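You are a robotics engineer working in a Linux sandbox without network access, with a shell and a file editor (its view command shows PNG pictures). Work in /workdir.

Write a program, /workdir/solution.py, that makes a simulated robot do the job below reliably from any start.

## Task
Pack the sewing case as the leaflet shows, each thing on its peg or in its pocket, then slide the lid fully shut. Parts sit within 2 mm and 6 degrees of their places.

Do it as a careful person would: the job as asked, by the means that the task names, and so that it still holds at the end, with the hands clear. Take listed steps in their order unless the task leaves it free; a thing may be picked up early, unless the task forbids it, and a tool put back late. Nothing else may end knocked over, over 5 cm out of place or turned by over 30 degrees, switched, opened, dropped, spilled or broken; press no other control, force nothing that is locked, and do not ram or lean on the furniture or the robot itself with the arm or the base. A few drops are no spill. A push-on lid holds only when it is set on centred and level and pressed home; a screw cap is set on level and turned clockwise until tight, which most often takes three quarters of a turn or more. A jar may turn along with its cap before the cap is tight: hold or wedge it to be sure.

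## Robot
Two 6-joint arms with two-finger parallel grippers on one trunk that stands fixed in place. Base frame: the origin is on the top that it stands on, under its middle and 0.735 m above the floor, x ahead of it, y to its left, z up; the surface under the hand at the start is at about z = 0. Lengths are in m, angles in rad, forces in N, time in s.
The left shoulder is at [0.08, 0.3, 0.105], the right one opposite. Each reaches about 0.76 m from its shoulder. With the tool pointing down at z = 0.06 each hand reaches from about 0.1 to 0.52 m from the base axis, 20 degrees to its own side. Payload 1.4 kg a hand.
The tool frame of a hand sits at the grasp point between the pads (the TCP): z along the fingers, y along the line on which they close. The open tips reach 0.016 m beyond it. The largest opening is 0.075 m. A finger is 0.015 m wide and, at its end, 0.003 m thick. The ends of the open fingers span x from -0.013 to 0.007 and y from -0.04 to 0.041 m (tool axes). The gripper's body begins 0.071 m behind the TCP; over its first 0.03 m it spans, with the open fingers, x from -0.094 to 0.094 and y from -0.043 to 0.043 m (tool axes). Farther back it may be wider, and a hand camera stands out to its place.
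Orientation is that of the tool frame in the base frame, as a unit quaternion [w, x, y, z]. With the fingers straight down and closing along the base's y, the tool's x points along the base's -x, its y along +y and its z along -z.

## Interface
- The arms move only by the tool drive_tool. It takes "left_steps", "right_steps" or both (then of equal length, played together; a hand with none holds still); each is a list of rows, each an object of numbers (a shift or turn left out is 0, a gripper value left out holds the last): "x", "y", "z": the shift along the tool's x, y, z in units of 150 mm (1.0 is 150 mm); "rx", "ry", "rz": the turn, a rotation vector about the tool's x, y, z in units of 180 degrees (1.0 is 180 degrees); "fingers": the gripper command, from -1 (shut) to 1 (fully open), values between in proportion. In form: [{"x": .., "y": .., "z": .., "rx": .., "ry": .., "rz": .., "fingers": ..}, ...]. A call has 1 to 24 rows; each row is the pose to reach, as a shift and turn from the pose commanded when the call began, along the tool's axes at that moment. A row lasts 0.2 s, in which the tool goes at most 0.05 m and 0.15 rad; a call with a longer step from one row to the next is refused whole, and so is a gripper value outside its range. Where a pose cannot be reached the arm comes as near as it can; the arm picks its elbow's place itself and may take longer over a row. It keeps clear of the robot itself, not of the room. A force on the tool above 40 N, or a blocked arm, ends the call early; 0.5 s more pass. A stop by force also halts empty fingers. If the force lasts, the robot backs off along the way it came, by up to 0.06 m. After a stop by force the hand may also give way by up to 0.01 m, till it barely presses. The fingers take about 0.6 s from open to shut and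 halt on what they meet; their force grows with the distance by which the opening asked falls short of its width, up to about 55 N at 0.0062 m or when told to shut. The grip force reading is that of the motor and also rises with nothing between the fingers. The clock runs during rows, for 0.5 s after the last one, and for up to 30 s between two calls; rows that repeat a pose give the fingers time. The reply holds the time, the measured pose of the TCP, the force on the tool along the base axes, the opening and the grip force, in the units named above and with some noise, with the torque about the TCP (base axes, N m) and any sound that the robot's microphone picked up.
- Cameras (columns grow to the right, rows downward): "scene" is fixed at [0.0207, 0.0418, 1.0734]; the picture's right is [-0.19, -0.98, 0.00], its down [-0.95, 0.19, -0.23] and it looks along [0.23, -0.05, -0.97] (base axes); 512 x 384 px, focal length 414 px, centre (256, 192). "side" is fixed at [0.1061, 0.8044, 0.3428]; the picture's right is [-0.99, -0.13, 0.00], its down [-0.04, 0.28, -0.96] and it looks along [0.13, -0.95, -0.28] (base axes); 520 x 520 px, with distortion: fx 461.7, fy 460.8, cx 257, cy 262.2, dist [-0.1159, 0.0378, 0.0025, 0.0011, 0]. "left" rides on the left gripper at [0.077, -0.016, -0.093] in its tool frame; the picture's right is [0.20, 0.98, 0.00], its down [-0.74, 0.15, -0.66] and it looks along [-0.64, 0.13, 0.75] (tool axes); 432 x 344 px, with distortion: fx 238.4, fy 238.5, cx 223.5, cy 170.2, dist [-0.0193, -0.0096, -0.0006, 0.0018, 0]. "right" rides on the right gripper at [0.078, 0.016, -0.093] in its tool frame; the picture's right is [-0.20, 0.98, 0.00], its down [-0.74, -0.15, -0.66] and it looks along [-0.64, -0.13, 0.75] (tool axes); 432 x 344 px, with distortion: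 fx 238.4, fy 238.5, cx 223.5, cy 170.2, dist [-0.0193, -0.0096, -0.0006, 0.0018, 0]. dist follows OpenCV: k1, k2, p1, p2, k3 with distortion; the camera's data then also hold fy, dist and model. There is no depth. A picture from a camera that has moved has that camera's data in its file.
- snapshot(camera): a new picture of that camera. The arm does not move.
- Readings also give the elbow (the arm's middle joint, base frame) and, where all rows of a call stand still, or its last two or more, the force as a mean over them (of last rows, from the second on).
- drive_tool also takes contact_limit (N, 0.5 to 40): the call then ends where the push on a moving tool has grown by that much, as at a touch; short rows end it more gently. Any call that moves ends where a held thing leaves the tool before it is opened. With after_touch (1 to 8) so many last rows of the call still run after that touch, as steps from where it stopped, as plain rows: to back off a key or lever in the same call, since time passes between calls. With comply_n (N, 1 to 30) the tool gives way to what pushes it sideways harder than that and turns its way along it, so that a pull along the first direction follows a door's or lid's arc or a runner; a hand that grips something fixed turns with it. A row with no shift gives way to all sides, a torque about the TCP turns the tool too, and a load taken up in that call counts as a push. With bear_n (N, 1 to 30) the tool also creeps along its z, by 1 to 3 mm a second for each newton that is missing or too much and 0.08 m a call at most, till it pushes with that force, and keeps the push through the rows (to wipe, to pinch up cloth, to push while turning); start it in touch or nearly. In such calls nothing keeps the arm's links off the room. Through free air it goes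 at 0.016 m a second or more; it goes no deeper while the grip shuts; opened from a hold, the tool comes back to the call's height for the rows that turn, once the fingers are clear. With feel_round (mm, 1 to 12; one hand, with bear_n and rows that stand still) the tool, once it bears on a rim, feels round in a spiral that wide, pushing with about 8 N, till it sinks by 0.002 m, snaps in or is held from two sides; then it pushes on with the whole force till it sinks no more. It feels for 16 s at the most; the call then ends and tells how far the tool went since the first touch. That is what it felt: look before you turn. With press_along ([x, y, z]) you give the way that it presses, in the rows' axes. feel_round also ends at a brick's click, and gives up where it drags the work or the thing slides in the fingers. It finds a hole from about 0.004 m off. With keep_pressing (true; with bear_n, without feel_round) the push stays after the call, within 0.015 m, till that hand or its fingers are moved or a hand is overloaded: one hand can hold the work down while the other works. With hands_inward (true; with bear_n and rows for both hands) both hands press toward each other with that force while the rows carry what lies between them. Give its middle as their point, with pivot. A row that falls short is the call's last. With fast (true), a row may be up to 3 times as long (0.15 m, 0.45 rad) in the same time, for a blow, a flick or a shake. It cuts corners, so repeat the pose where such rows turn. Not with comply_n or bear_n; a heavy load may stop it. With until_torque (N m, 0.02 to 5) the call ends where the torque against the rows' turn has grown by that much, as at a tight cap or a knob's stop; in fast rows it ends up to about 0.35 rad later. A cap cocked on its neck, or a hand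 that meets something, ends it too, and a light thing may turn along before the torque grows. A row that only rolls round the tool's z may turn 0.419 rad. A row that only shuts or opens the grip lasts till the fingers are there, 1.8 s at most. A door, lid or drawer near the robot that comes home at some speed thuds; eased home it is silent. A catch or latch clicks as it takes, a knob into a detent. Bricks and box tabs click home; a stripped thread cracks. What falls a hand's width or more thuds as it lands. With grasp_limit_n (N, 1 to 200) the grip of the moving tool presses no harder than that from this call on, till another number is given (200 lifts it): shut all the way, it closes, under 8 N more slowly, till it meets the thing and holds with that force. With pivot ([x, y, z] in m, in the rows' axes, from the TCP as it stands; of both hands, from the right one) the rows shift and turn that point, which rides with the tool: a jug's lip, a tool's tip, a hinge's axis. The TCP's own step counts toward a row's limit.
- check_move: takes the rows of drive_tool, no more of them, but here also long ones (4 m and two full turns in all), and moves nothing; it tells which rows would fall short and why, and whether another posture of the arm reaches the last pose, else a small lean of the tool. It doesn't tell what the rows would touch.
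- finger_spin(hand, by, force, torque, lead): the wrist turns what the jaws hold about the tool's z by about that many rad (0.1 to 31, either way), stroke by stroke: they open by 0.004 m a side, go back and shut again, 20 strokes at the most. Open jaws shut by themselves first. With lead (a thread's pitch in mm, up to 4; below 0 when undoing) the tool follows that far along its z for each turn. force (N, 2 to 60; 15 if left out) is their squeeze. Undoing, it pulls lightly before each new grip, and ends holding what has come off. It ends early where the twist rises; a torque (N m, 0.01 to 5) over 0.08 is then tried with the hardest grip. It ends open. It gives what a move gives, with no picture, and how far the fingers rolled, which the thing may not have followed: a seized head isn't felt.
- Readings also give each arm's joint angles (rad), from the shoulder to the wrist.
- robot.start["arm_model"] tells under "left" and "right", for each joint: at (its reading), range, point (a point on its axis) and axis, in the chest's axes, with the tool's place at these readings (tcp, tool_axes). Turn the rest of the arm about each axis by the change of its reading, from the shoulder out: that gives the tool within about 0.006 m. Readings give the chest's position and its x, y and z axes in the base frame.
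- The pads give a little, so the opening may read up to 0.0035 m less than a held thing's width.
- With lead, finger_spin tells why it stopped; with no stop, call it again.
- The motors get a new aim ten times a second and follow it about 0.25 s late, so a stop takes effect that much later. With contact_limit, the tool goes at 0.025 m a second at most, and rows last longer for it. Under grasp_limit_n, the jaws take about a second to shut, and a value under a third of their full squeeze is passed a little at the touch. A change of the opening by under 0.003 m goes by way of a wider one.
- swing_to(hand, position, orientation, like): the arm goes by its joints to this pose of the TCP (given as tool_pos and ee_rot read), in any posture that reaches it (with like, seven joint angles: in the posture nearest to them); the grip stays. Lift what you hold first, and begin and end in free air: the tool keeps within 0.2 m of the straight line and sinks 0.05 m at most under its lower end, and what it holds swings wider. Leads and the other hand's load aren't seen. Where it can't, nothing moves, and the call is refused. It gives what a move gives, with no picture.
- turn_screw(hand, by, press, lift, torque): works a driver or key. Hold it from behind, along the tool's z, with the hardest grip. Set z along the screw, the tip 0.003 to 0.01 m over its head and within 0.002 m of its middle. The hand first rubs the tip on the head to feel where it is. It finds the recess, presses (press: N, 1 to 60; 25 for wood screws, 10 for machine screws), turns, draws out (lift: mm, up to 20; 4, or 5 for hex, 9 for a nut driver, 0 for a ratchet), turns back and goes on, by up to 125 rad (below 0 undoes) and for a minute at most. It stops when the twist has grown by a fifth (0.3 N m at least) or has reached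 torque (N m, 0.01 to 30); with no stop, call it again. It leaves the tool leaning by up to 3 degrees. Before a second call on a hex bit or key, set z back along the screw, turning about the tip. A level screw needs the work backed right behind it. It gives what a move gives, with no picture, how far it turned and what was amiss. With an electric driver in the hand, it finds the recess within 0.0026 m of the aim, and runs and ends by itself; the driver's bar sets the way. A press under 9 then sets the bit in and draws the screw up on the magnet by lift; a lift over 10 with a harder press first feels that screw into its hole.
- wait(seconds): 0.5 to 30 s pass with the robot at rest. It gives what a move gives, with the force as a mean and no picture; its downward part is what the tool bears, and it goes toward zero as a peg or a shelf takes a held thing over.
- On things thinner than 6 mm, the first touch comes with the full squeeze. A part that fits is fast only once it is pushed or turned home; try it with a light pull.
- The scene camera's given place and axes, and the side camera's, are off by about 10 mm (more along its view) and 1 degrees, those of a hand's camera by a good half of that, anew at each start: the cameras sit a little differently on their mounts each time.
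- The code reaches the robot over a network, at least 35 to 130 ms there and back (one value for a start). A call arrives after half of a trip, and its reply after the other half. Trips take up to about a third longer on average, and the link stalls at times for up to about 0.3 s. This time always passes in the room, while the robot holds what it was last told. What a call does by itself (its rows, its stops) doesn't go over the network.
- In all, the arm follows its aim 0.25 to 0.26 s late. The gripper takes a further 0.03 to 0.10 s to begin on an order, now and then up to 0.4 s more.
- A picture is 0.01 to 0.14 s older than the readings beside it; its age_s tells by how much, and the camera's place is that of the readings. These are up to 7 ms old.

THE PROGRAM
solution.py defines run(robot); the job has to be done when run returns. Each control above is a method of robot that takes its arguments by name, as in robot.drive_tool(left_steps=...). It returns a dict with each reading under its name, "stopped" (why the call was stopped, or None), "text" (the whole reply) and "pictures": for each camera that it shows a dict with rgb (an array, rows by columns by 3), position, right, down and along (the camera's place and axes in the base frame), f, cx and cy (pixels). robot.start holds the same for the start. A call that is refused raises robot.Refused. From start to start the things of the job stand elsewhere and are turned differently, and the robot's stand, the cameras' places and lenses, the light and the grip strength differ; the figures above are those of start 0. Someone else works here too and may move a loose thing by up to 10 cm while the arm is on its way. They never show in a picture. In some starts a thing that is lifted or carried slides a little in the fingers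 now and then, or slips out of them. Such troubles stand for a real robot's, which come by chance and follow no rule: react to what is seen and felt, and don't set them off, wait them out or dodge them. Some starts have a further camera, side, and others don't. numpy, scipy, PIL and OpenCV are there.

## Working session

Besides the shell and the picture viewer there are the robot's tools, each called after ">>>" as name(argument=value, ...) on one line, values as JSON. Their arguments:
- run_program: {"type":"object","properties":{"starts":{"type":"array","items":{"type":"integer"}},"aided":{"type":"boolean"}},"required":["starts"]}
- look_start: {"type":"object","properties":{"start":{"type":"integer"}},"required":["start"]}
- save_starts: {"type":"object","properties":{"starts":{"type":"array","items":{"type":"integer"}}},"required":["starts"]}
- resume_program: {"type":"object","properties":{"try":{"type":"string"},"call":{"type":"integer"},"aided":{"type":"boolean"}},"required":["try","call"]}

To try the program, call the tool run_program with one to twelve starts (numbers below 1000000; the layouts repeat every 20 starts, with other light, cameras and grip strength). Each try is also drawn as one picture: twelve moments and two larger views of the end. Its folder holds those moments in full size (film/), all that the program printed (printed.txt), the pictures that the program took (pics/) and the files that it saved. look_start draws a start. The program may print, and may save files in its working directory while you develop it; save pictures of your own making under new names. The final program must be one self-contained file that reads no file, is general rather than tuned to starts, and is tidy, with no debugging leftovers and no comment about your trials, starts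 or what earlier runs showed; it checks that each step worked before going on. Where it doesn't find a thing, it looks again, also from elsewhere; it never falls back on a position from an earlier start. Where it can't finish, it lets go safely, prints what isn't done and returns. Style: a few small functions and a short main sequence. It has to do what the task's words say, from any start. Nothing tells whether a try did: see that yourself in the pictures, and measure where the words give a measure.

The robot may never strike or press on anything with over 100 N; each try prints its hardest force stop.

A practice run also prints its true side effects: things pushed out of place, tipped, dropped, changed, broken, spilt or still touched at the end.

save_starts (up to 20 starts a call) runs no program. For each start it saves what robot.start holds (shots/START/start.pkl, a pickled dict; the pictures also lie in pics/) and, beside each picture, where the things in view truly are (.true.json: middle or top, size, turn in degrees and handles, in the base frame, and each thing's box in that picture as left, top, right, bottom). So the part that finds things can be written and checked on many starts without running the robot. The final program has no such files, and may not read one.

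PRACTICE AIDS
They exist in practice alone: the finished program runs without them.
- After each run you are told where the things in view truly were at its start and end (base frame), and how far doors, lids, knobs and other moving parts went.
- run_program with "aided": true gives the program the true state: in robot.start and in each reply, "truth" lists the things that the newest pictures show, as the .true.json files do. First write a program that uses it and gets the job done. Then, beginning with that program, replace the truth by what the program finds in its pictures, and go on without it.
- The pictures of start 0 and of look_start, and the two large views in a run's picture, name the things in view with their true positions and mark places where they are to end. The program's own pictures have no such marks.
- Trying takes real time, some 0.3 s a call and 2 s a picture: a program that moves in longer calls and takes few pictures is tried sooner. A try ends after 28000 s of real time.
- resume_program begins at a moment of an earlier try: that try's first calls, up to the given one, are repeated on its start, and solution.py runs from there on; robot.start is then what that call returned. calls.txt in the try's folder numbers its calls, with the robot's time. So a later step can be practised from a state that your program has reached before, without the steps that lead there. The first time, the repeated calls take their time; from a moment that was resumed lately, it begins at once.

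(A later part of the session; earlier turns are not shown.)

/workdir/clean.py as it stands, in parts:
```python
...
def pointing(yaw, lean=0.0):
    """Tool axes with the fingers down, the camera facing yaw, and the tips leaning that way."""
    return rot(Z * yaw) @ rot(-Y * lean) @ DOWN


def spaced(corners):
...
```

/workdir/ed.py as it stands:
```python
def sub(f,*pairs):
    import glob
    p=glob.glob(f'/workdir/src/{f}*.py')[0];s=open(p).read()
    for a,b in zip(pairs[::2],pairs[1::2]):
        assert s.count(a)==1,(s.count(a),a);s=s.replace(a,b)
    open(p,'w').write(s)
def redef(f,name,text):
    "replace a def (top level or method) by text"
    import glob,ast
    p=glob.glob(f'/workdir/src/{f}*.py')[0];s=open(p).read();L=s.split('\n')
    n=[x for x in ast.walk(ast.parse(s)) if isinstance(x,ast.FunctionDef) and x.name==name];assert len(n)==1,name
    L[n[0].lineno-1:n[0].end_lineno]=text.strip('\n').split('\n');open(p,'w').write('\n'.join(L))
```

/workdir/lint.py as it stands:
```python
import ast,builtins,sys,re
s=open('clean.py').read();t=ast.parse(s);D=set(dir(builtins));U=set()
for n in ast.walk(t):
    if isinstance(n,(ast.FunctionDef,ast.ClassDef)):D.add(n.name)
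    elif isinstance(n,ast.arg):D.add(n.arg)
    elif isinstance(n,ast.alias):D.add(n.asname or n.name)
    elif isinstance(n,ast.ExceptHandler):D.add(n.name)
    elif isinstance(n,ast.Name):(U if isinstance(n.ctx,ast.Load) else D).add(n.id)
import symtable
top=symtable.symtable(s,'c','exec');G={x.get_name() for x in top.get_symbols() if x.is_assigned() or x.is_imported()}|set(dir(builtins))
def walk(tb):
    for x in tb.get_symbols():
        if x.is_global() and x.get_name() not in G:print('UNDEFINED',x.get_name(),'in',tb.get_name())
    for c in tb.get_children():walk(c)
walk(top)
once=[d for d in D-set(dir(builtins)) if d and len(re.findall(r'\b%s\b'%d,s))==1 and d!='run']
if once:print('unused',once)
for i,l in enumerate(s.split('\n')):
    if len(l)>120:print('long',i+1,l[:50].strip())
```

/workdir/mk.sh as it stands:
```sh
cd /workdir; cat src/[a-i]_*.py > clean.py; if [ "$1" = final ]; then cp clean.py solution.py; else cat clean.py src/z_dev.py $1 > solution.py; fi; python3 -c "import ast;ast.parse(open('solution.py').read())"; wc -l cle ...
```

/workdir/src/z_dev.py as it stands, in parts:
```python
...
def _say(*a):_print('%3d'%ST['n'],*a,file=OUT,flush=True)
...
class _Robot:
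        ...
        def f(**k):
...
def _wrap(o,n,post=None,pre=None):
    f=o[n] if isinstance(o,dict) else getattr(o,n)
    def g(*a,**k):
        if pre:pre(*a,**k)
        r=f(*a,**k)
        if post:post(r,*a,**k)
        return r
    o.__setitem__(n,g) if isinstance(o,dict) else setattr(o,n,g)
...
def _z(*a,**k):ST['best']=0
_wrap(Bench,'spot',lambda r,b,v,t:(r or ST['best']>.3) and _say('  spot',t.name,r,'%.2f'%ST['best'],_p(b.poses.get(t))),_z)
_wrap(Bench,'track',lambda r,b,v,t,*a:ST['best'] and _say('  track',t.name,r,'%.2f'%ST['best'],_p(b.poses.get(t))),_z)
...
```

>>> run_program(starts=[60,61,62,63,64,65,66,67,68,69,71,72], aided=true)

```text
start 60: the program ran to its end; ended at 33 s after 15 calls; force stops 0; side effects: none; picture: runs/026_start60/film.png
truly, at the start (base frame, m): wooden sewing case middle [0.385, -0.033, 0.035], turned -90.0 degrees; red cotton reel middle [0.38, 0.231, 0.021], turned 157.0 degrees; blue cotton reel middle [0.502, -0.174, 0.021], turned 155.0 degrees; china thimble middle [0.407, 0.167, 0.018], turned 82.0 degrees; tomato pincushion middle [0.185, 0.162, 0.021], turned 155.0 degrees; round pocket tape middle [0.177, -0.328, 0.014], turned 10.0 degrees; beeswax block middle [0.391, 0.307, 0.017], turned -52.0 degrees; green needle case middle [0.25, -0.023, 0.014], turned 177.0 degrees; sliding lid middle [0.328, -0.399, 0.019], turned 91.0 degrees; sewing case project board middle [0.355, -0.063, 0.003], turned -90.0 degrees; sewing case leaflet middle [0.643, -0.121, 0.133], turned -90.0 degrees
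truly, at the end (base frame, m): wooden sewing case middle [0.385, -0.033, 0.035], turned -90.0 degrees; red cotton reel middle [0.38, 0.231, 0.021], turned 157.0 degrees; blue cotton reel middle [0.502, -0.174, 0.021], turned 155.0 degrees; china thimble middle [0.407, 0.167, 0.018], turned 82.0 degrees; tomato pincushion middle [0.185, 0.162, 0.021], turned 155.0 degrees; round pocket tape middle [0.177, -0.328, 0.014], turned 10.0 degrees; beeswax block middle [0.391, 0.307, 0.017], turned -52.0 degrees; green needle case middle [0.25, -0.023, 0.014], turned 177.0 degrees; sliding lid middle [0.328, -0.399, 0.019], turned 91.0 degrees; sewing case project board middle [0.355, -0.063, 0.003], turned -90.0 degrees; folded pink t-shirt middle [0.247, 0.745, 0.031], turned -89.0 degrees; folded pink t-shirt middle [0.25, 0.749, 0.01], turned -91.0 degrees
15 Traceback (most recent call last):
  File "solution.py", line 1707, in run
    try:_run(_Robot(robot))
        ~~~~^^^^^^^^^^^^^^^
  File "solution.py", line 1623, in run
    bench.survey()
    ~~~~~~~~~~~~^^
  File "solution.py", line 1672, in g
    r=f(*a,**k)
  File "solution.py", line 1161, in survey
    self.locate(thing, picture)
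    ~~~~~~~~~~~^^^^^^^^^^^^^^^^
  File "solution.py", line 1672, in g
    r=f(*a,**k)
  File "solution.py", line 1121, in locate
    self.spot(view, other, SURE)
    ~~~~~~~~~^^^^^^^^^^^^^^^^^^^
  File "solution.py", line 1673, in g
    if post:post(r,*a,**k)
            ~~~~^^^^^^^^^^
TypeError: <lambda>() takes 4 positional arguments but 5 were given

start 61: the program ran to its end; ended at 32 s after 15 calls; force stops 0; side effects: none; picture: runs/026_start61/film.png
truly, at the start (base frame, m): wooden sewing case middle [0.367, 0.05, 0.035], turned -91.0 degrees; red cotton reel middle [0.407, 0.458, 0.015], turned 166.0 degrees; blue cotton reel middle [0.183, -0.036, 0.021], turned 90.0 degrees; china thimble middle [0.238, 0.223, 0.018], turned -64.0 degrees; tomato pincushion middle [0.195, 0.155, 0.023], turned 146.0 degrees; round pocket tape middle [0.224, -0.126, 0.017], turned -85.0 degrees; beeswax block middle [0.347, 0.324, 0.02], turned -7.0 degrees; green needle case middle [0.232, 0.061, 0.014], turned 178.0 degrees; sliding lid middle [0.38, -0.284, 0.019], turned -71.0 degrees; sewing case project board middle [0.337, 0.02, 0.003], turned -91.0 degrees; sewing case leaflet middle [0.631, 0.016, 0.133], turned -89.0 degrees
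truly, at the end (base frame, m): wooden sewing case middle [0.367, 0.05, 0.035], turned -91.0 degrees; red cotton reel middle [0.407, 0.458, 0.015], turned 166.0 degrees; blue cotton reel middle [0.183, -0.036, 0.021], turned 90.0 degrees; china thimble middle [0.238, 0.223, 0.018], turned -64.0 degrees; tomato pincushion middle [0.195, 0.155, 0.023], turned 146.0 degrees; round pocket tape middle [0.224, -0.126, 0.017], turned -85.0 degrees; beeswax block middle [0.347, 0.324, 0.02], turned -7.0 degrees; green needle case middle [0.232, 0.061, 0.014], turned 178.0 degrees; sliding lid middle [0.38, -0.284, 0.019], turned -71.0 degrees; sewing case project board middle [0.337, 0.02, 0.003], turned -91.0 degrees; sewing case leaflet middle [0.631, 0.016, 0.133], turned -89.0 degrees
15 Traceback (most recent call last):
  File "solution.py", line 1707, in run
    try:_run(_Robot(robot))
        ~~~~^^^^^^^^^^^^^^^
  File "solution.py", line 1623, in run
    bench.survey()
    ~~~~~~~~~~~~^^
  File "solution.py", line 1672, in g
    r=f(*a,**k)
  File "solution.py", line 1161, in survey
    self.locate(thing, picture)
    ~~~~~~~~~~~^^^^^^^^^^^^^^^^
  File "solution.py", line 1672, in g
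    r=f(*a,**k)
  File "solution.py", line 1121, in locate
    self.spot(view, other, SURE)
    ~~~~~~~~~^^^^^^^^^^^^^^^^^^^
  File "solution.py", line 1673, in g
    if post:post(r,*a,**k)
            ~~~~^^^^^^^^^^
TypeError: <lambda>() takes 4 positional arguments but 5 were given

start 62: the program ran to its end; ended at 33 s after 15 calls; force stops 0; side effects: none; picture: runs/026_start62/film.png
truly, at the start (base frame, m): wooden sewing case middle [0.385, -0.08, 0.035], turned -90.0 degrees; red cotton reel middle [0.479, 0.122, 0.021], turned -94.0 degrees; blue cotton reel middle [0.196, -0.075, 0.021], turned 92.0 degrees; china thimble middle [0.346, 0.188, 0.018], turned -61.0 degrees; tomato pincushion middle [0.152, 0.074, 0.017], turned 115.0 degrees; round pocket tape middle [0.246, -0.44, 0.017], turned 93.0 degrees; beeswax block middle [0.407, 0.252, 0.018], turned 129.0 degrees; green needle case middle [0.25, -0.07, 0.014], turned 180.0 degrees; sliding lid middle [0.415, -0.338, 0.019], turned -90.0 degrees; sewing case project board middle [0.355, -0.11, 0.003], turned -90.0 degrees; sewing case leaflet middle [0.637, -0.157, 0.133], turned -90.0 degrees; folded pink t-shirt middle [0.247, 0.695, 0.031], turned -89.0 degrees
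truly, at the end (base frame, m): wooden sewing case middle [0.385, -0.08, 0.035], turned -90.0 degrees; red cotton reel middle [0.479, 0.122, 0.021], turned -94.0 degrees; blue cotton reel middle [0.196, -0.075, 0.021], turned 92.0 degrees; china thimble middle [0.346, 0.188, 0.018], turned -61.0 degrees; tomato pincushion middle [0.152, 0.074, 0.017], turned 115.0 degrees; round pocket tape middle [0.246, -0.44, 0.017], turned 93.0 degrees; beeswax block middle [0.407, 0.252, 0.018], turned 129.0 degrees; green needle case middle [0.25, -0.07, 0.014], turned 180.0 degrees; sliding lid middle [0.415, -0.338, 0.019], turned -90.0 degrees; folded pink t-shirt middle [0.247, 0.695, 0.031], turned -89.0 degrees; sewing case project board middle [0.355, -0.11, 0.003], turned -90.0 degrees
15 Traceback (most recent call last):
  File "solution.py", line 1707, in run
    try:_run(_Robot(robot))
        ~~~~^^^^^^^^^^^^^^^
  File "solution.py", line 1623, in run
    bench.survey()
    ~~~~~~~~~~~~^^
  File "solution.py", line 1672, in g
    r=f(*a,**k)
  File "solution.py", line 1161, in survey
    self.locate(thing, picture)
    ~~~~~~~~~~~^^^^^^^^^^^^^^^^
  File "solution.py", line 1672, in g
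    r=f(*a,**k)
  File "solution.py", line 1121, in locate
    self.spot(view, other, SURE)
    ~~~~~~~~~^^^^^^^^^^^^^^^^^^^
  File "solution.py", line 1673, in g
    if post:post(r,*a,**k)
            ~~~~^^^^^^^^^^
TypeError: <lambda>() takes 4 positional arguments but 5 were given

start 63: the program ran to its end; ended at 33 s after 15 calls; force stops 0; side effects: none; picture: runs/026_start63/film.png
truly, at the start (base frame, m): wooden sewing case middle [0.385, -0.03, 0.035], turned -90.0 degrees; red cotton reel middle [0.41, 0.378, 0.015], turned 102.0 degrees; blue cotton reel middle [0.198, -0.389, 0.021], turned 9.0 degrees; china thimble middle [0.288, 0.278, 0.018], turned -141.0 degrees; tomato pincushion middle [0.479, 0.284, 0.023], turned -104.0 degrees; round pocket tape middle [0.117, -0.044, 0.011], turned -107.0 degrees; beeswax block middle [0.221, 0.17, 0.02], turned -37.0 degrees; green needle case middle [0.25, -0.02, 0.014], turned -175.0 degrees; sliding lid middle [0.4, -0.312, 0.019], turned 94.0 degrees; sewing case project board middle [0.355, -0.06, 0.003], turned -90.0 degrees; sewing case leaflet middle [0.631, -0.016, 0.133], turned -89.0 degrees
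truly, at the end (base frame, m): wooden sewing case middle [0.385, -0.03, 0.035], turned -90.0 degrees; red cotton reel middle [0.41, 0.378, 0.015], turned 102.0 degrees; blue cotton reel middle [0.198, -0.389, 0.021], turned 9.0 degrees; china thimble middle [0.288, 0.278, 0.018], turned -141.0 degrees; tomato pincushion middle [0.479, 0.284, 0.023], turned -104.0 degrees; round pocket tape middle [0.117, -0.044, 0.011], turned -107.0 degrees; beeswax block middle [0.221, 0.17, 0.02], turned -37.0 degrees; green needle case middle [0.25, -0.02, 0.014], turned -175.0 degrees; sliding lid middle [0.4, -0.312, 0.019], turned 94.0 degrees; folded pink t-shirt middle [0.247, 0.745, 0.031], turned -89.0 degrees; folded pink t-shirt middle [0.25, 0.749, 0.01], turned -91.0 degrees; sewing case project board middle [0.355, -0.06, 0.003], turned -90.0 degrees
15 Traceback (most recent call last):
  File "solution.py", line 1707, in run
    try:_run(_Robot(robot))
        ~~~~^^^^^^^^^^^^^^^
  File "solution.py", line 1623, in run
    bench.survey()
    ~~~~~~~~~~~~^^
  File "solution.py", line 1672, in g
    r=f(*a,**k)
  File "solution.py", line 1161, in survey
    self.locate(thing, picture)
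    ~~~~~~~~~~~^^^^^^^^^^^^^^^^
  File "solution.py", line 1672, in g
    r=f(*a,**k)
  File "solution.py", line 1121, in locate
    self.spot(view, other, SURE)
    ~~~~~~~~~^^^^^^^^^^^^^^^^^^^
  File "solution.py", line 1673, in g
    if post:post(r,*a,**k)
            ~~~~^^^^^^^^^^
TypeError: <lambda>() takes 4 positional arguments but 5 were given

start 64: the program ran to its end; ended at 31 s after 15 calls; force stops 0; side effects: none; picture: runs/026_start64/film.png
truly, at the start (base frame, m): wooden sewing case middle [0.335, 0.12, 0.035], turned -90.0 degrees; red cotton reel middle [0.282, 0.416, 0.021], turned 138.0 degrees; blue cotton reel middle [0.155, -0.047, 0.021], turned 178.0 degrees; china thimble middle [0.157, 0.039, 0.018], turned 176.0 degrees; tomato pincushion middle [0.185, 0.383, 0.023], turned 18.0 degrees; round pocket tape middle [0.2, -0.164, 0.017], turned 111.0 degrees; beeswax block middle [0.184, 0.457, 0.014], turned -9.0 degrees; green needle case middle [0.2, 0.13, 0.014], turned -177.0 degrees; sliding lid middle [0.365, -0.138, 0.019], turned -90.0 degrees; sewing case project board middle [0.305, 0.09, 0.003], turned -90.0 degrees; sewing case leaflet middle [0.585, 0.077, 0.133], turned -90.0 degrees
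truly, at the end (base frame, m): wooden sewing case middle [0.335, 0.12, 0.035], turned -90.0 degrees; red cotton reel middle [0.282, 0.416, 0.021], turned 138.0 degrees; blue cotton reel middle [0.155, -0.047, 0.021], turned 178.0 degrees; china thimble middle [0.157, 0.039, 0.018], turned 176.0 degrees; tomato pincushion middle [0.185, 0.383, 0.023], turned 18.0 degrees; round pocket tape middle [0.2, -0.164, 0.017], turned 111.0 degrees; beeswax block middle [0.184, 0.457, 0.014], turned -9.0 degrees; green needle case middle [0.2, 0.13, 0.014], turned -177.0 degrees; sliding lid middle [0.365, -0.138, 0.019], turned -90.0 degrees; sewing case project board middle [0.305, 0.09, 0.003], turned -90.0 degrees
15 Traceback (most recent call last):
  File "solution.py", line 1707, in run
    try:_run(_Robot(robot))
        ~~~~^^^^^^^^^^^^^^^
  File "solution.py", line 1623, in run
    bench.survey()
    ~~~~~~~~~~~~^^
  File "solution.py", line 1672, in g
    r=f(*a,**k)
  File "solution.py", line 1161, in survey
    self.locate(thing, picture)
    ~~~~~~~~~~~^^^^^^^^^^^^^^^^
  File "solution.py", line 1672, in g
    r=f(*a,**k)
  File "solution.py", line 1121, in locate
    self.spot(view, other, SURE)
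    ~~~~~~~~~^^^^^^^^^^^^^^^^^^^
  File "solution.py", line 1673, in g
    if post:post(r,*a,**k)
            ~~~~^^^^^^^^^^
TypeError: <lambda>() takes 4 positional arguments but 5 were given

start 65: the program ran to its end; ended at 31 s after 15 calls; force stops 0; side effects: none; picture: runs/026_start65/film.png
truly, at the start (base frame, m): wooden sewing case middle [0.36, 0.013, 0.035], turned -106.0 degrees; red cotton reel middle [0.393, 0.23, 0.021], turned 89.0 degrees; blue cotton reel middle [0.123, -0.021, 0.018], turned -119.0 degrees; china thimble middle [0.15, 0.134, 0.018], turned -131.0 degrees; tomato pincushion middle [0.435, 0.332, 0.021], turned 155.0 degrees; round pocket tape middle [0.182, -0.154, 0.017], turned 126.0 degrees; beeswax block middle [0.139, 0.218, 0.019], turned -129.0 degrees; green needle case middle [0.196, 0.021, 0.014], turned -178.0 degrees; sliding lid middle [0.357, -0.271, 0.019], turned -82.0 degrees; sewing case project board middle [0.3, -0.022, 0.003], turned -91.0 degrees; sewing case leaflet middle [0.591, 0.009, 0.133], turned -92.0 degrees
truly, at the end (base frame, m): wooden sewing case middle [0.36, 0.013, 0.035], turned -106.0 degrees; red cotton reel middle [0.393, 0.23, 0.021], turned 89.0 degrees; blue cotton reel middle [0.123, -0.021, 0.018], turned -119.0 degrees; china thimble middle [0.15, 0.134, 0.018], turned -131.0 degrees; tomato pincushion middle [0.435, 0.332, 0.021], turned 155.0 degrees; round pocket tape middle [0.182, -0.154, 0.017], turned 126.0 degrees; beeswax block middle [0.139, 0.218, 0.019], turned -129.0 degrees; green needle case middle [0.196, 0.021, 0.014], turned -178.0 degrees; sliding lid middle [0.357, -0.271, 0.019], turned -82.0 degrees; sewing case project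 board middle [0.3, -0.022, 0.003], turned -91.0 degrees; folded pink t-shirt middle [0.197, 0.795, 0.031], turned -89.0 degrees; folded pink t-shirt middle [0.2, 0.799, 0.01], turned -91.0 degrees; sewing case leaflet middle [0.591, 0.009, 0.133], turned -92.0 degrees
15 Traceback (most recent call last):
  File "solution.py", line 1707, in run
    try:_run(_Robot(robot))
        ~~~~^^^^^^^^^^^^^^^
  File "solution.py", line 1623, in run
    bench.survey()
    ~~~~~~~~~~~~^^
  File "solution.py", line 1672, in g
    r=f(*a,**k)
  File "solution.py", line 1161, in survey
    self.locate(thing, picture)
    ~~~~~~~~~~~^^^^^^^^^^^^^^^^
  File "solution.py", line 1672, in g
    r=f(*a,**k)
  File "solution.py", line 1121, in locate
    self.spot(view, other, SURE)
    ~~~~~~~~~^^^^^^^^^^^^^^^^^^^
  File "solution.py", line 1673, in g
    if post:post(r,*a,**k)
            ~~~~^^^^^^^^^^
TypeError: <lambda>() takes 4 positional arguments but 5 were given

start 66: the program ran to its end; ended at 31 s after 15 calls; force stops 0; side effects: none; picture: runs/026_start66/film.png
truly, at the start (base frame, m): wooden sewing case middle [0.375, 0.052, 0.035], turned -92.0 degrees; red cotton reel middle [0.473, 0.442, 0.015], turned 175.0 degrees; blue cotton reel middle [0.244, -0.052, 0.021], turned -50.0 degrees; china thimble middle [0.343, 0.332, 0.018], turned 178.0 degrees; tomato pincushion middle [0.206, 0.21, 0.023], turned 145.0 degrees; round pocket tape middle [0.211, -0.29, 0.017], turned -162.0 degrees; beeswax block middle [0.44, 0.353, 0.02], turned 85.0 degrees; green needle case middle [0.241, 0.068, 0.014], turned 174.0 degrees; sliding lid middle [0.382, -0.291, 0.019], turned 176.0 degrees; sewing case project board middle [0.344, 0.024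, 0.003], turned -92.0 degrees; sewing case leaflet middle [0.637, 0.008, 0.133], turned -90.0 degrees
truly, at the end (base frame, m): wooden sewing case middle [0.375, 0.052, 0.035], turned -92.0 degrees; red cotton reel middle [0.473, 0.442, 0.015], turned 175.0 degrees; blue cotton reel middle [0.244, -0.052, 0.021], turned -50.0 degrees; china thimble middle [0.343, 0.332, 0.018], turned 178.0 degrees; tomato pincushion middle [0.206, 0.21, 0.023], turned 145.0 degrees; round pocket tape middle [0.211, -0.29, 0.017], turned -162.0 degrees; beeswax block middle [0.44, 0.353, 0.02], turned 85.0 degrees; green needle case middle [0.241, 0.068, 0.014], turned 174.0 degrees; sliding lid middle [0.382, -0.291, 0.019], turned 176.0 degrees; sewing case project board middle [0.344, 0.024, 0.003], turned -92.0 degrees; sewing case leaflet middle [0.637, 0.008, 0.133], turned -90.0 degrees
15 Traceback (most recent call last):
  File "solution.py", line 1707, in run
    try:_run(_Robot(robot))
        ~~~~^^^^^^^^^^^^^^^
  File "solution.py", line 1623, in run
    bench.survey()
    ~~~~~~~~~~~~^^
  File "solution.py", line 1672, in g
    r=f(*a,**k)
  File "solution.py", line 1161, in survey
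    self.locate(thing, picture)
    ~~~~~~~~~~~^^^^^^^^^^^^^^^^
  File "solution.py", line 1672, in g
    r=f(*a,**k)
  File "solution.py", line 1121, in locate
    self.spot(view, other, SURE)
    ~~~~~~~~~^^^^^^^^^^^^^^^^^^^
  File "solution.py", line 1673, in g
    if post:post(r,*a,**k)
            ~~~~^^^^^^^^^^
TypeError: <lambda>() takes 4 positional arguments but 5 were given

start 67: the program ran to its end; ended at 32 s after 15 calls; force stops 0; side effects: none; picture: runs/026_start67/film.png
truly, at the start (base frame, m): wooden sewing case middle [0.385, -0.03, 0.035], turned -90.0 degrees; red cotton reel middle [0.44, 0.156, 0.021], turned 98.0 degrees; blue cotton reel middle [0.288, -0.182, 0.021], turned 16.0 degrees; china thimble middle [0.109, 0.007, 0.012], turned 143.0 degrees; tomato pincushion middle [0.363, 0.228, 0.023], turned 135.0 degrees; round pocket tape middle [0.147, -0.124, 0.011], turned -125.0 degrees; beeswax block middle [0.254, 0.058, 0.02], turned -28.0 degrees; green needle case middle [0.25, -0.02, 0.014], turned -175.0 degrees; sliding lid middle [0.398, -0.317, 0.019], turned -5.0 degrees; sewing case project board middle [0.355, -0.06, 0.003], turned -90.0 degrees; sewing case leaflet middle [0.64, -0.073, 0.133], turned -92.0 degrees
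truly, at the end (base frame, m): wooden sewing case middle [0.385, -0.03, 0.035], turned -90.0 degrees; red cotton reel middle [0.44, 0.156, 0.021], turned 98.0 degrees; blue cotton reel middle [0.288, -0.182, 0.021], turned 16.0 degrees; china thimble middle [0.109, 0.007, 0.012], turned 143.0 degrees; tomato pincushion middle [0.363, 0.228, 0.023], turned 135.0 degrees; round pocket tape middle [0.147, -0.124, 0.011], turned -125.0 degrees; beeswax block middle [0.254, 0.058, 0.02], turned -28.0 degrees; green needle case middle [0.25, -0.02, 0.014], turned -175.0 degrees; sliding lid middle [0.398, -0.317, 0.019], turned -5.0 degrees; sewing case project board middle [0.355, -0.06, 0.003], turned -90.0 degrees; sewing case leaflet middle [0.64, -0.073, 0.133], turned -92.0 degrees
15 Traceback (most recent call last):
  File "solution.py", line 1707, in run
    try:_run(_Robot(robot))
        ~~~~^^^^^^^^^^^^^^^
  File "solution.py", line 1623, in run
    bench.survey()
    ~~~~~~~~~~~~^^
  File "solution.py", line 1672, in g
    r=f(*a,**k)
  File "solution.py", line 1161, in survey
    self.locate(thing, picture)
    ~~~~~~~~~~~^^^^^^^^^^^^^^^^
  File "solution.py", line 1672, in g
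    r=f(*a,**k)
  File "solution.py", line 1121, in locate
    self.spot(view, other, SURE)
    ~~~~~~~~~^^^^^^^^^^^^^^^^^^^
  File "solution.py", line 1673, in g
    if post:post(r,*a,**k)
            ~~~~^^^^^^^^^^
TypeError: <lambda>() takes 4 positional arguments but 5 were given

start 68: the program ran to its end; ended at 32 s after 15 calls; force stops 0; side effects: none; picture: runs/026_start68/film.png
truly, at the start (base frame, m): wooden sewing case middle [0.371, 0.05, 0.035], turned -90.0 degrees; red cotton reel middle [0.242, 0.344, 0.021], turned -106.0 degrees; blue cotton reel middle [0.228, -0.051, 0.021], turned -176.0 degrees; china thimble middle [0.471, 0.395, 0.009], turned 179.0 degrees; tomato pincushion middle [0.331, 0.386, 0.02], turned -5.0 degrees; round pocket tape middle [0.137, -0.135, 0.011], turned -83.0 degrees; beeswax block middle [0.444, 0.322, 0.02], turned 81.0 degrees; green needle case middle [0.236, 0.06, 0.014], turned -178.0 degrees; sliding lid middle [0.388, -0.305, 0.019], turned -105.0 degrees; sewing case project board middle [0.341, 0.02, 0.003], turned -90.0 degrees; sewing case leaflet middle [0.635, 0.004, 0.133], turned -88.0 degrees
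truly, at the end (base frame, m): wooden sewing case middle [0.371, 0.05, 0.035], turned -90.0 degrees; red cotton reel middle [0.242, 0.344, 0.021], turned -106.0 degrees; blue cotton reel middle [0.228, -0.051, 0.021], turned -176.0 degrees; china thimble middle [0.471, 0.395, 0.009], turned 179.0 degrees; tomato pincushion middle [0.331, 0.386, 0.02], turned -5.0 degrees; round pocket tape middle [0.137, -0.135, 0.011], turned -83.0 degrees; beeswax block middle [0.444, 0.322, 0.02], turned 81.0 degrees; green needle case middle [0.236, 0.06, 0.014], turned -178.0 degrees; sliding lid middle [0.388, -0.305, 0.019], turned -105.0 degrees; sewing case project board middle [0.341, 0.02, 0.003], turned -90.0 degrees; sewing case leaflet middle [0.635, 0.004, 0.133], turned -88.0 degrees
15 Traceback (most recent call last):
  File "solution.py", line 1707, in run
    try:_run(_Robot(robot))
        ~~~~^^^^^^^^^^^^^^^
  File "solution.py", line 1623, in run
    bench.survey()
    ~~~~~~~~~~~~^^
  File "solution.py", line 1672, in g
    r=f(*a,**k)
  File "solution.py", line 1161, in survey
    self.locate(thing, picture)
    ~~~~~~~~~~~^^^^^^^^^^^^^^^^
  File "solution.py", line 1672, in g
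    r=f(*a,**k)
  File "solution.py", line 1121, in locate
    self.spot(view, other, SURE)
    ~~~~~~~~~^^^^^^^^^^^^^^^^^^^
  File "solution.py", line 1673, in g
    if post:post(r,*a,**k)
            ~~~~^^^^^^^^^^
TypeError: <lambda>() takes 4 positional arguments but 5 were given

start 69: the program ran to its end; ended at 41 s after 17 calls; force stops 0; side effects: none; picture: runs/026_start69/film.png
truly, at the start (base frame, m): wooden sewing case middle [0.335, 0.02, 0.035], turned -90.0 degrees; red cotton reel middle [0.404, 0.18, 0.021], turned 96.0 degrees; blue cotton reel middle [0.135, -0.2, 0.019], turned 61.0 degrees; china thimble middle [0.201, -0.047, 0.018], turned -151.0 degrees; tomato pincushion middle [0.157, 0.18, 0.023], turned -99.0 degrees; round pocket tape middle [0.152, -0.273, 0.017], turned -19.0 degrees; beeswax block middle [0.228, 0.225, 0.02], turned -43.0 degrees; green needle case middle [0.2, 0.03, 0.014], turned -177.0 degrees; sliding lid middle [0.365, -0.238, 0.019], turned -90.0 degrees; sewing case leaflet middle [0.597, -0.086, 0.133], turned -90.0 degrees; sewing case project board middle [0.305, -0.01, 0.003], turned -90.0 degrees
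truly, at the end (base frame, m): wooden sewing case middle [0.335, 0.02, 0.035], turned -90.0 degrees; red cotton reel middle [0.404, 0.18, 0.021], turned 96.0 degrees; blue cotton reel middle [0.135, -0.2, 0.019], turned 61.0 degrees; china thimble middle [0.201, -0.047, 0.018], turned -151.0 degrees; tomato pincushion middle [0.157, 0.18, 0.023], turned -99.0 degrees; round pocket tape middle [0.152, -0.273, 0.017], turned -19.0 degrees; beeswax block middle [0.228, 0.225, 0.02], turned -43.0 degrees; green needle case middle [0.2, 0.03, 0.014], turned -177.0 degrees; sliding lid middle [0.365, -0.238, 0.019], turned -90.0 degrees; sewing case project board middle [0.305, -0.01, 0.003], turned -90.0 degrees; sewing case leaflet middle [0.597, -0.086, 0.133], turned -90.0 degrees
17 Traceback (most recent call last):
  File "solution.py", line 1707, in run
    try:_run(_Robot(robot))
        ~~~~^^^^^^^^^^^^^^^
  File "solution.py", line 1623, in run
    bench.survey()
    ~~~~~~~~~~~~^^
  File "solution.py", line 1672, in g
    r=f(*a,**k)
  File "solution.py", line 1161, in survey
    self.locate(thing, picture)
    ~~~~~~~~~~~^^^^^^^^^^^^^^^^
  File "solution.py", line 1672, in g
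    r=f(*a,**k)
  File "solution.py", line 1121, in locate
    self.spot(view, other, SURE)
    ~~~~~~~~~^^^^^^^^^^^^^^^^^^^
  File "solution.py", line 1673, in g
    if post:post(r,*a,**k)
            ~~~~^^^^^^^^^^
TypeError: <lambda>() takes 4 positional arguments but 5 were given

start 71: the program ran to its end; ended at 33 s after 15 calls; force stops 0; side effects: none; picture: runs/026_start71/film.png
truly, at the start (base frame, m): wooden sewing case middle [0.359, 0.039, 0.035], turned -90.0 degrees; red cotton reel middle [0.199, 0.319, 0.021], turned -70.0 degrees; blue cotton reel middle [0.189, 0.132, 0.021], turned 115.0 degrees; china thimble middle [0.251, 0.132, 0.018], turned -72.0 degrees; tomato pincushion middle [0.409, 0.227, 0.023], turned 121.0 degrees; round pocket tape middle [0.146, -0.014, 0.011], turned -166.0 degrees; beeswax block middle [0.423, 0.35, 0.02], turned -59.0 degrees; green needle case middle [0.224, 0.049, 0.014], turned -170.0 degrees; sliding lid middle [0.233, -0.322, 0.019], turned 71.0 degrees; sewing case project board middle [0.329, 0.009, 0.003], turned -90.0 degrees; sewing case leaflet middle [0.621, 0.032, 0.133], turned -90.0 degrees
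truly, at the end (base frame, m): wooden sewing case middle [0.359, 0.039, 0.035], turned -90.0 degrees; red cotton reel middle [0.199, 0.319, 0.021], turned -70.0 degrees; blue cotton reel middle [0.189, 0.132, 0.021], turned 115.0 degrees; china thimble middle [0.251, 0.132, 0.018], turned -72.0 degrees; tomato pincushion middle [0.409, 0.227, 0.023], turned 121.0 degrees; round pocket tape middle [0.146, -0.014, 0.011], turned -166.0 degrees; beeswax block middle [0.423, 0.35, 0.02], turned -59.0 degrees; green needle case middle [0.224, 0.049, 0.014], turned -170.0 degrees; sliding lid middle [0.233, -0.322, 0.019], turned 71.0 degrees; sewing case project board middle [0.329, 0.009, 0.003], turned -90.0 degrees
15 Traceback (most recent call last):
  File "solution.py", line 1707, in run
    try:_run(_Robot(robot))
        ~~~~^^^^^^^^^^^^^^^
  File "solution.py", line 1623, in run
    bench.survey()
    ~~~~~~~~~~~~^^
  File "solution.py", line 1672, in g
    r=f(*a,**k)
  File "solution.py", line 1161, in survey
    self.locate(thing, picture)
    ~~~~~~~~~~~^^^^^^^^^^^^^^^^
  File "solution.py", line 1672, in g
    r=f(*a,**k)
  File "solution.py", line 1121, in locate
    self.spot(view, other, SURE)
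    ~~~~~~~~~^^^^^^^^^^^^^^^^^^^
  File "solution.py", line 1673, in g
    if post:post(r,*a,**k)
            ~~~~^^^^^^^^^^
TypeError: <lambda>() takes 4 positional arguments but 5 were given

start 72: the program ran to its end; ended at 31 s after 15 calls; force stops 0; side effects: none; picture: runs/026_start72/film.png
truly, at the start (base frame, m): wooden sewing case middle [0.364, -0.031, 0.035], turned -88.0 degrees; red cotton reel middle [0.37, 0.214, 0.021], turned 27.0 degrees; blue cotton reel middle [0.176, 0.061, 0.021], turned 134.0 degrees; china thimble middle [0.378, 0.164, 0.018], turned 44.0 degrees; tomato pincushion middle [0.38, 0.304, 0.02], turned -103.0 degrees; round pocket tape middle [0.186, -0.197, 0.017], turned 162.0 degrees; beeswax block middle [0.44, 0.227, 0.02], turned -118.0 degrees; green needle case middle [0.229, -0.026, 0.014], turned -168.0 degrees; sliding lid middle [0.34, -0.287, 0.019], turned 99.0 degrees; sewing case project board middle [0.335, -0.062, 0.003], turned -88.0 degrees; sewing case leaflet middle [0.623, -0.084, 0.133], turned -90.0 degrees; winder project board middle [0.259, -0.06, -0.228], turned -90.0 degrees
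truly, at the end (base frame, m): wooden sewing case middle [0.364, -0.031, 0.035], turned -88.0 degrees; red cotton reel middle [0.37, 0.214, 0.021], turned 27.0 degrees; blue cotton reel middle [0.176, 0.061, 0.021], turned 134.0 degrees; china thimble middle [0.378, 0.164, 0.018], turned 44.0 degrees; tomato pincushion middle [0.347, 0.363, 0.017], turned -105.0 degrees; round pocket tape middle [0.186, -0.197, 0.017], turned 162.0 degrees; beeswax block middle [0.44, 0.227, 0.02], turned -118.0 degrees; green needle case middle [0.229, -0.026, 0.014], turned -168.0 degrees; sliding lid middle [0.34, -0.287, 0.019], turned 99.0 degrees; sewing case project board middle [0.335, -0.062, 0.003], turned -88.0 degrees; folded pink t-shirt middle [0.247, 0.745, 0.031], turned -89.0 degrees; folded pink t-shirt middle [0.25, 0.749, 0.01], turned -91.0 degrees; sewing case leaflet middle [0.623, -0.084, 0.133], turned -90.0 degrees
15 Traceback (most recent call last):
  File "solution.py", line 1707, in run
    try:_run(_Robot(robot))
        ~~~~^^^^^^^^^^^^^^^
  File "solution.py", line 1623, in run
    bench.survey()
    ~~~~~~~~~~~~^^
  File "solution.py", line 1672, in g
    r=f(*a,**k)
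  File "solution.py", line 1161, in survey
    self.locate(thing, picture)
    ~~~~~~~~~~~^^^^^^^^^^^^^^^^
  File "solution.py", line 1672, in g
    r=f(*a,**k)
  File "solution.py", line 1121, in locate
    self.spot(view, other, SURE)
    ~~~~~~~~~^^^^^^^^^^^^^^^^^^^
  File "solution.py", line 1673, in g
    if post:post(r,*a,**k)
            ~~~~^^^^^^^^^^
TypeError: <lambda>() takes 4 positional arguments but 5 were given
```

```bash
cd /workdir && python3 - <<'E'
from ed import *
sub('z_',"_wrap(Bench,'spot',lambda r,b,v,t:","_wrap(Bench,'spot',lambda r,b,v,t,*a:",
"""        if pre:pre(*a,**k)
        r=f(*a,**k)
        if post:post(r,*a,**k)
""","""        try:pre and pre(*a,**k)
        except Exception as e:_say('LOGERR',n,repr(e))
        r=f(*a,**k)
        try:post and post(r,*a,**k)
        except Exception as e:_say('LOGERR',n,repr(e))
        return r
""","        return r\n        return r\n","        return r\n","[-700:]","[-300:]")
E
sh mk.sh; rm -rf runs/026_*
```

```text
1635 clean.py
```

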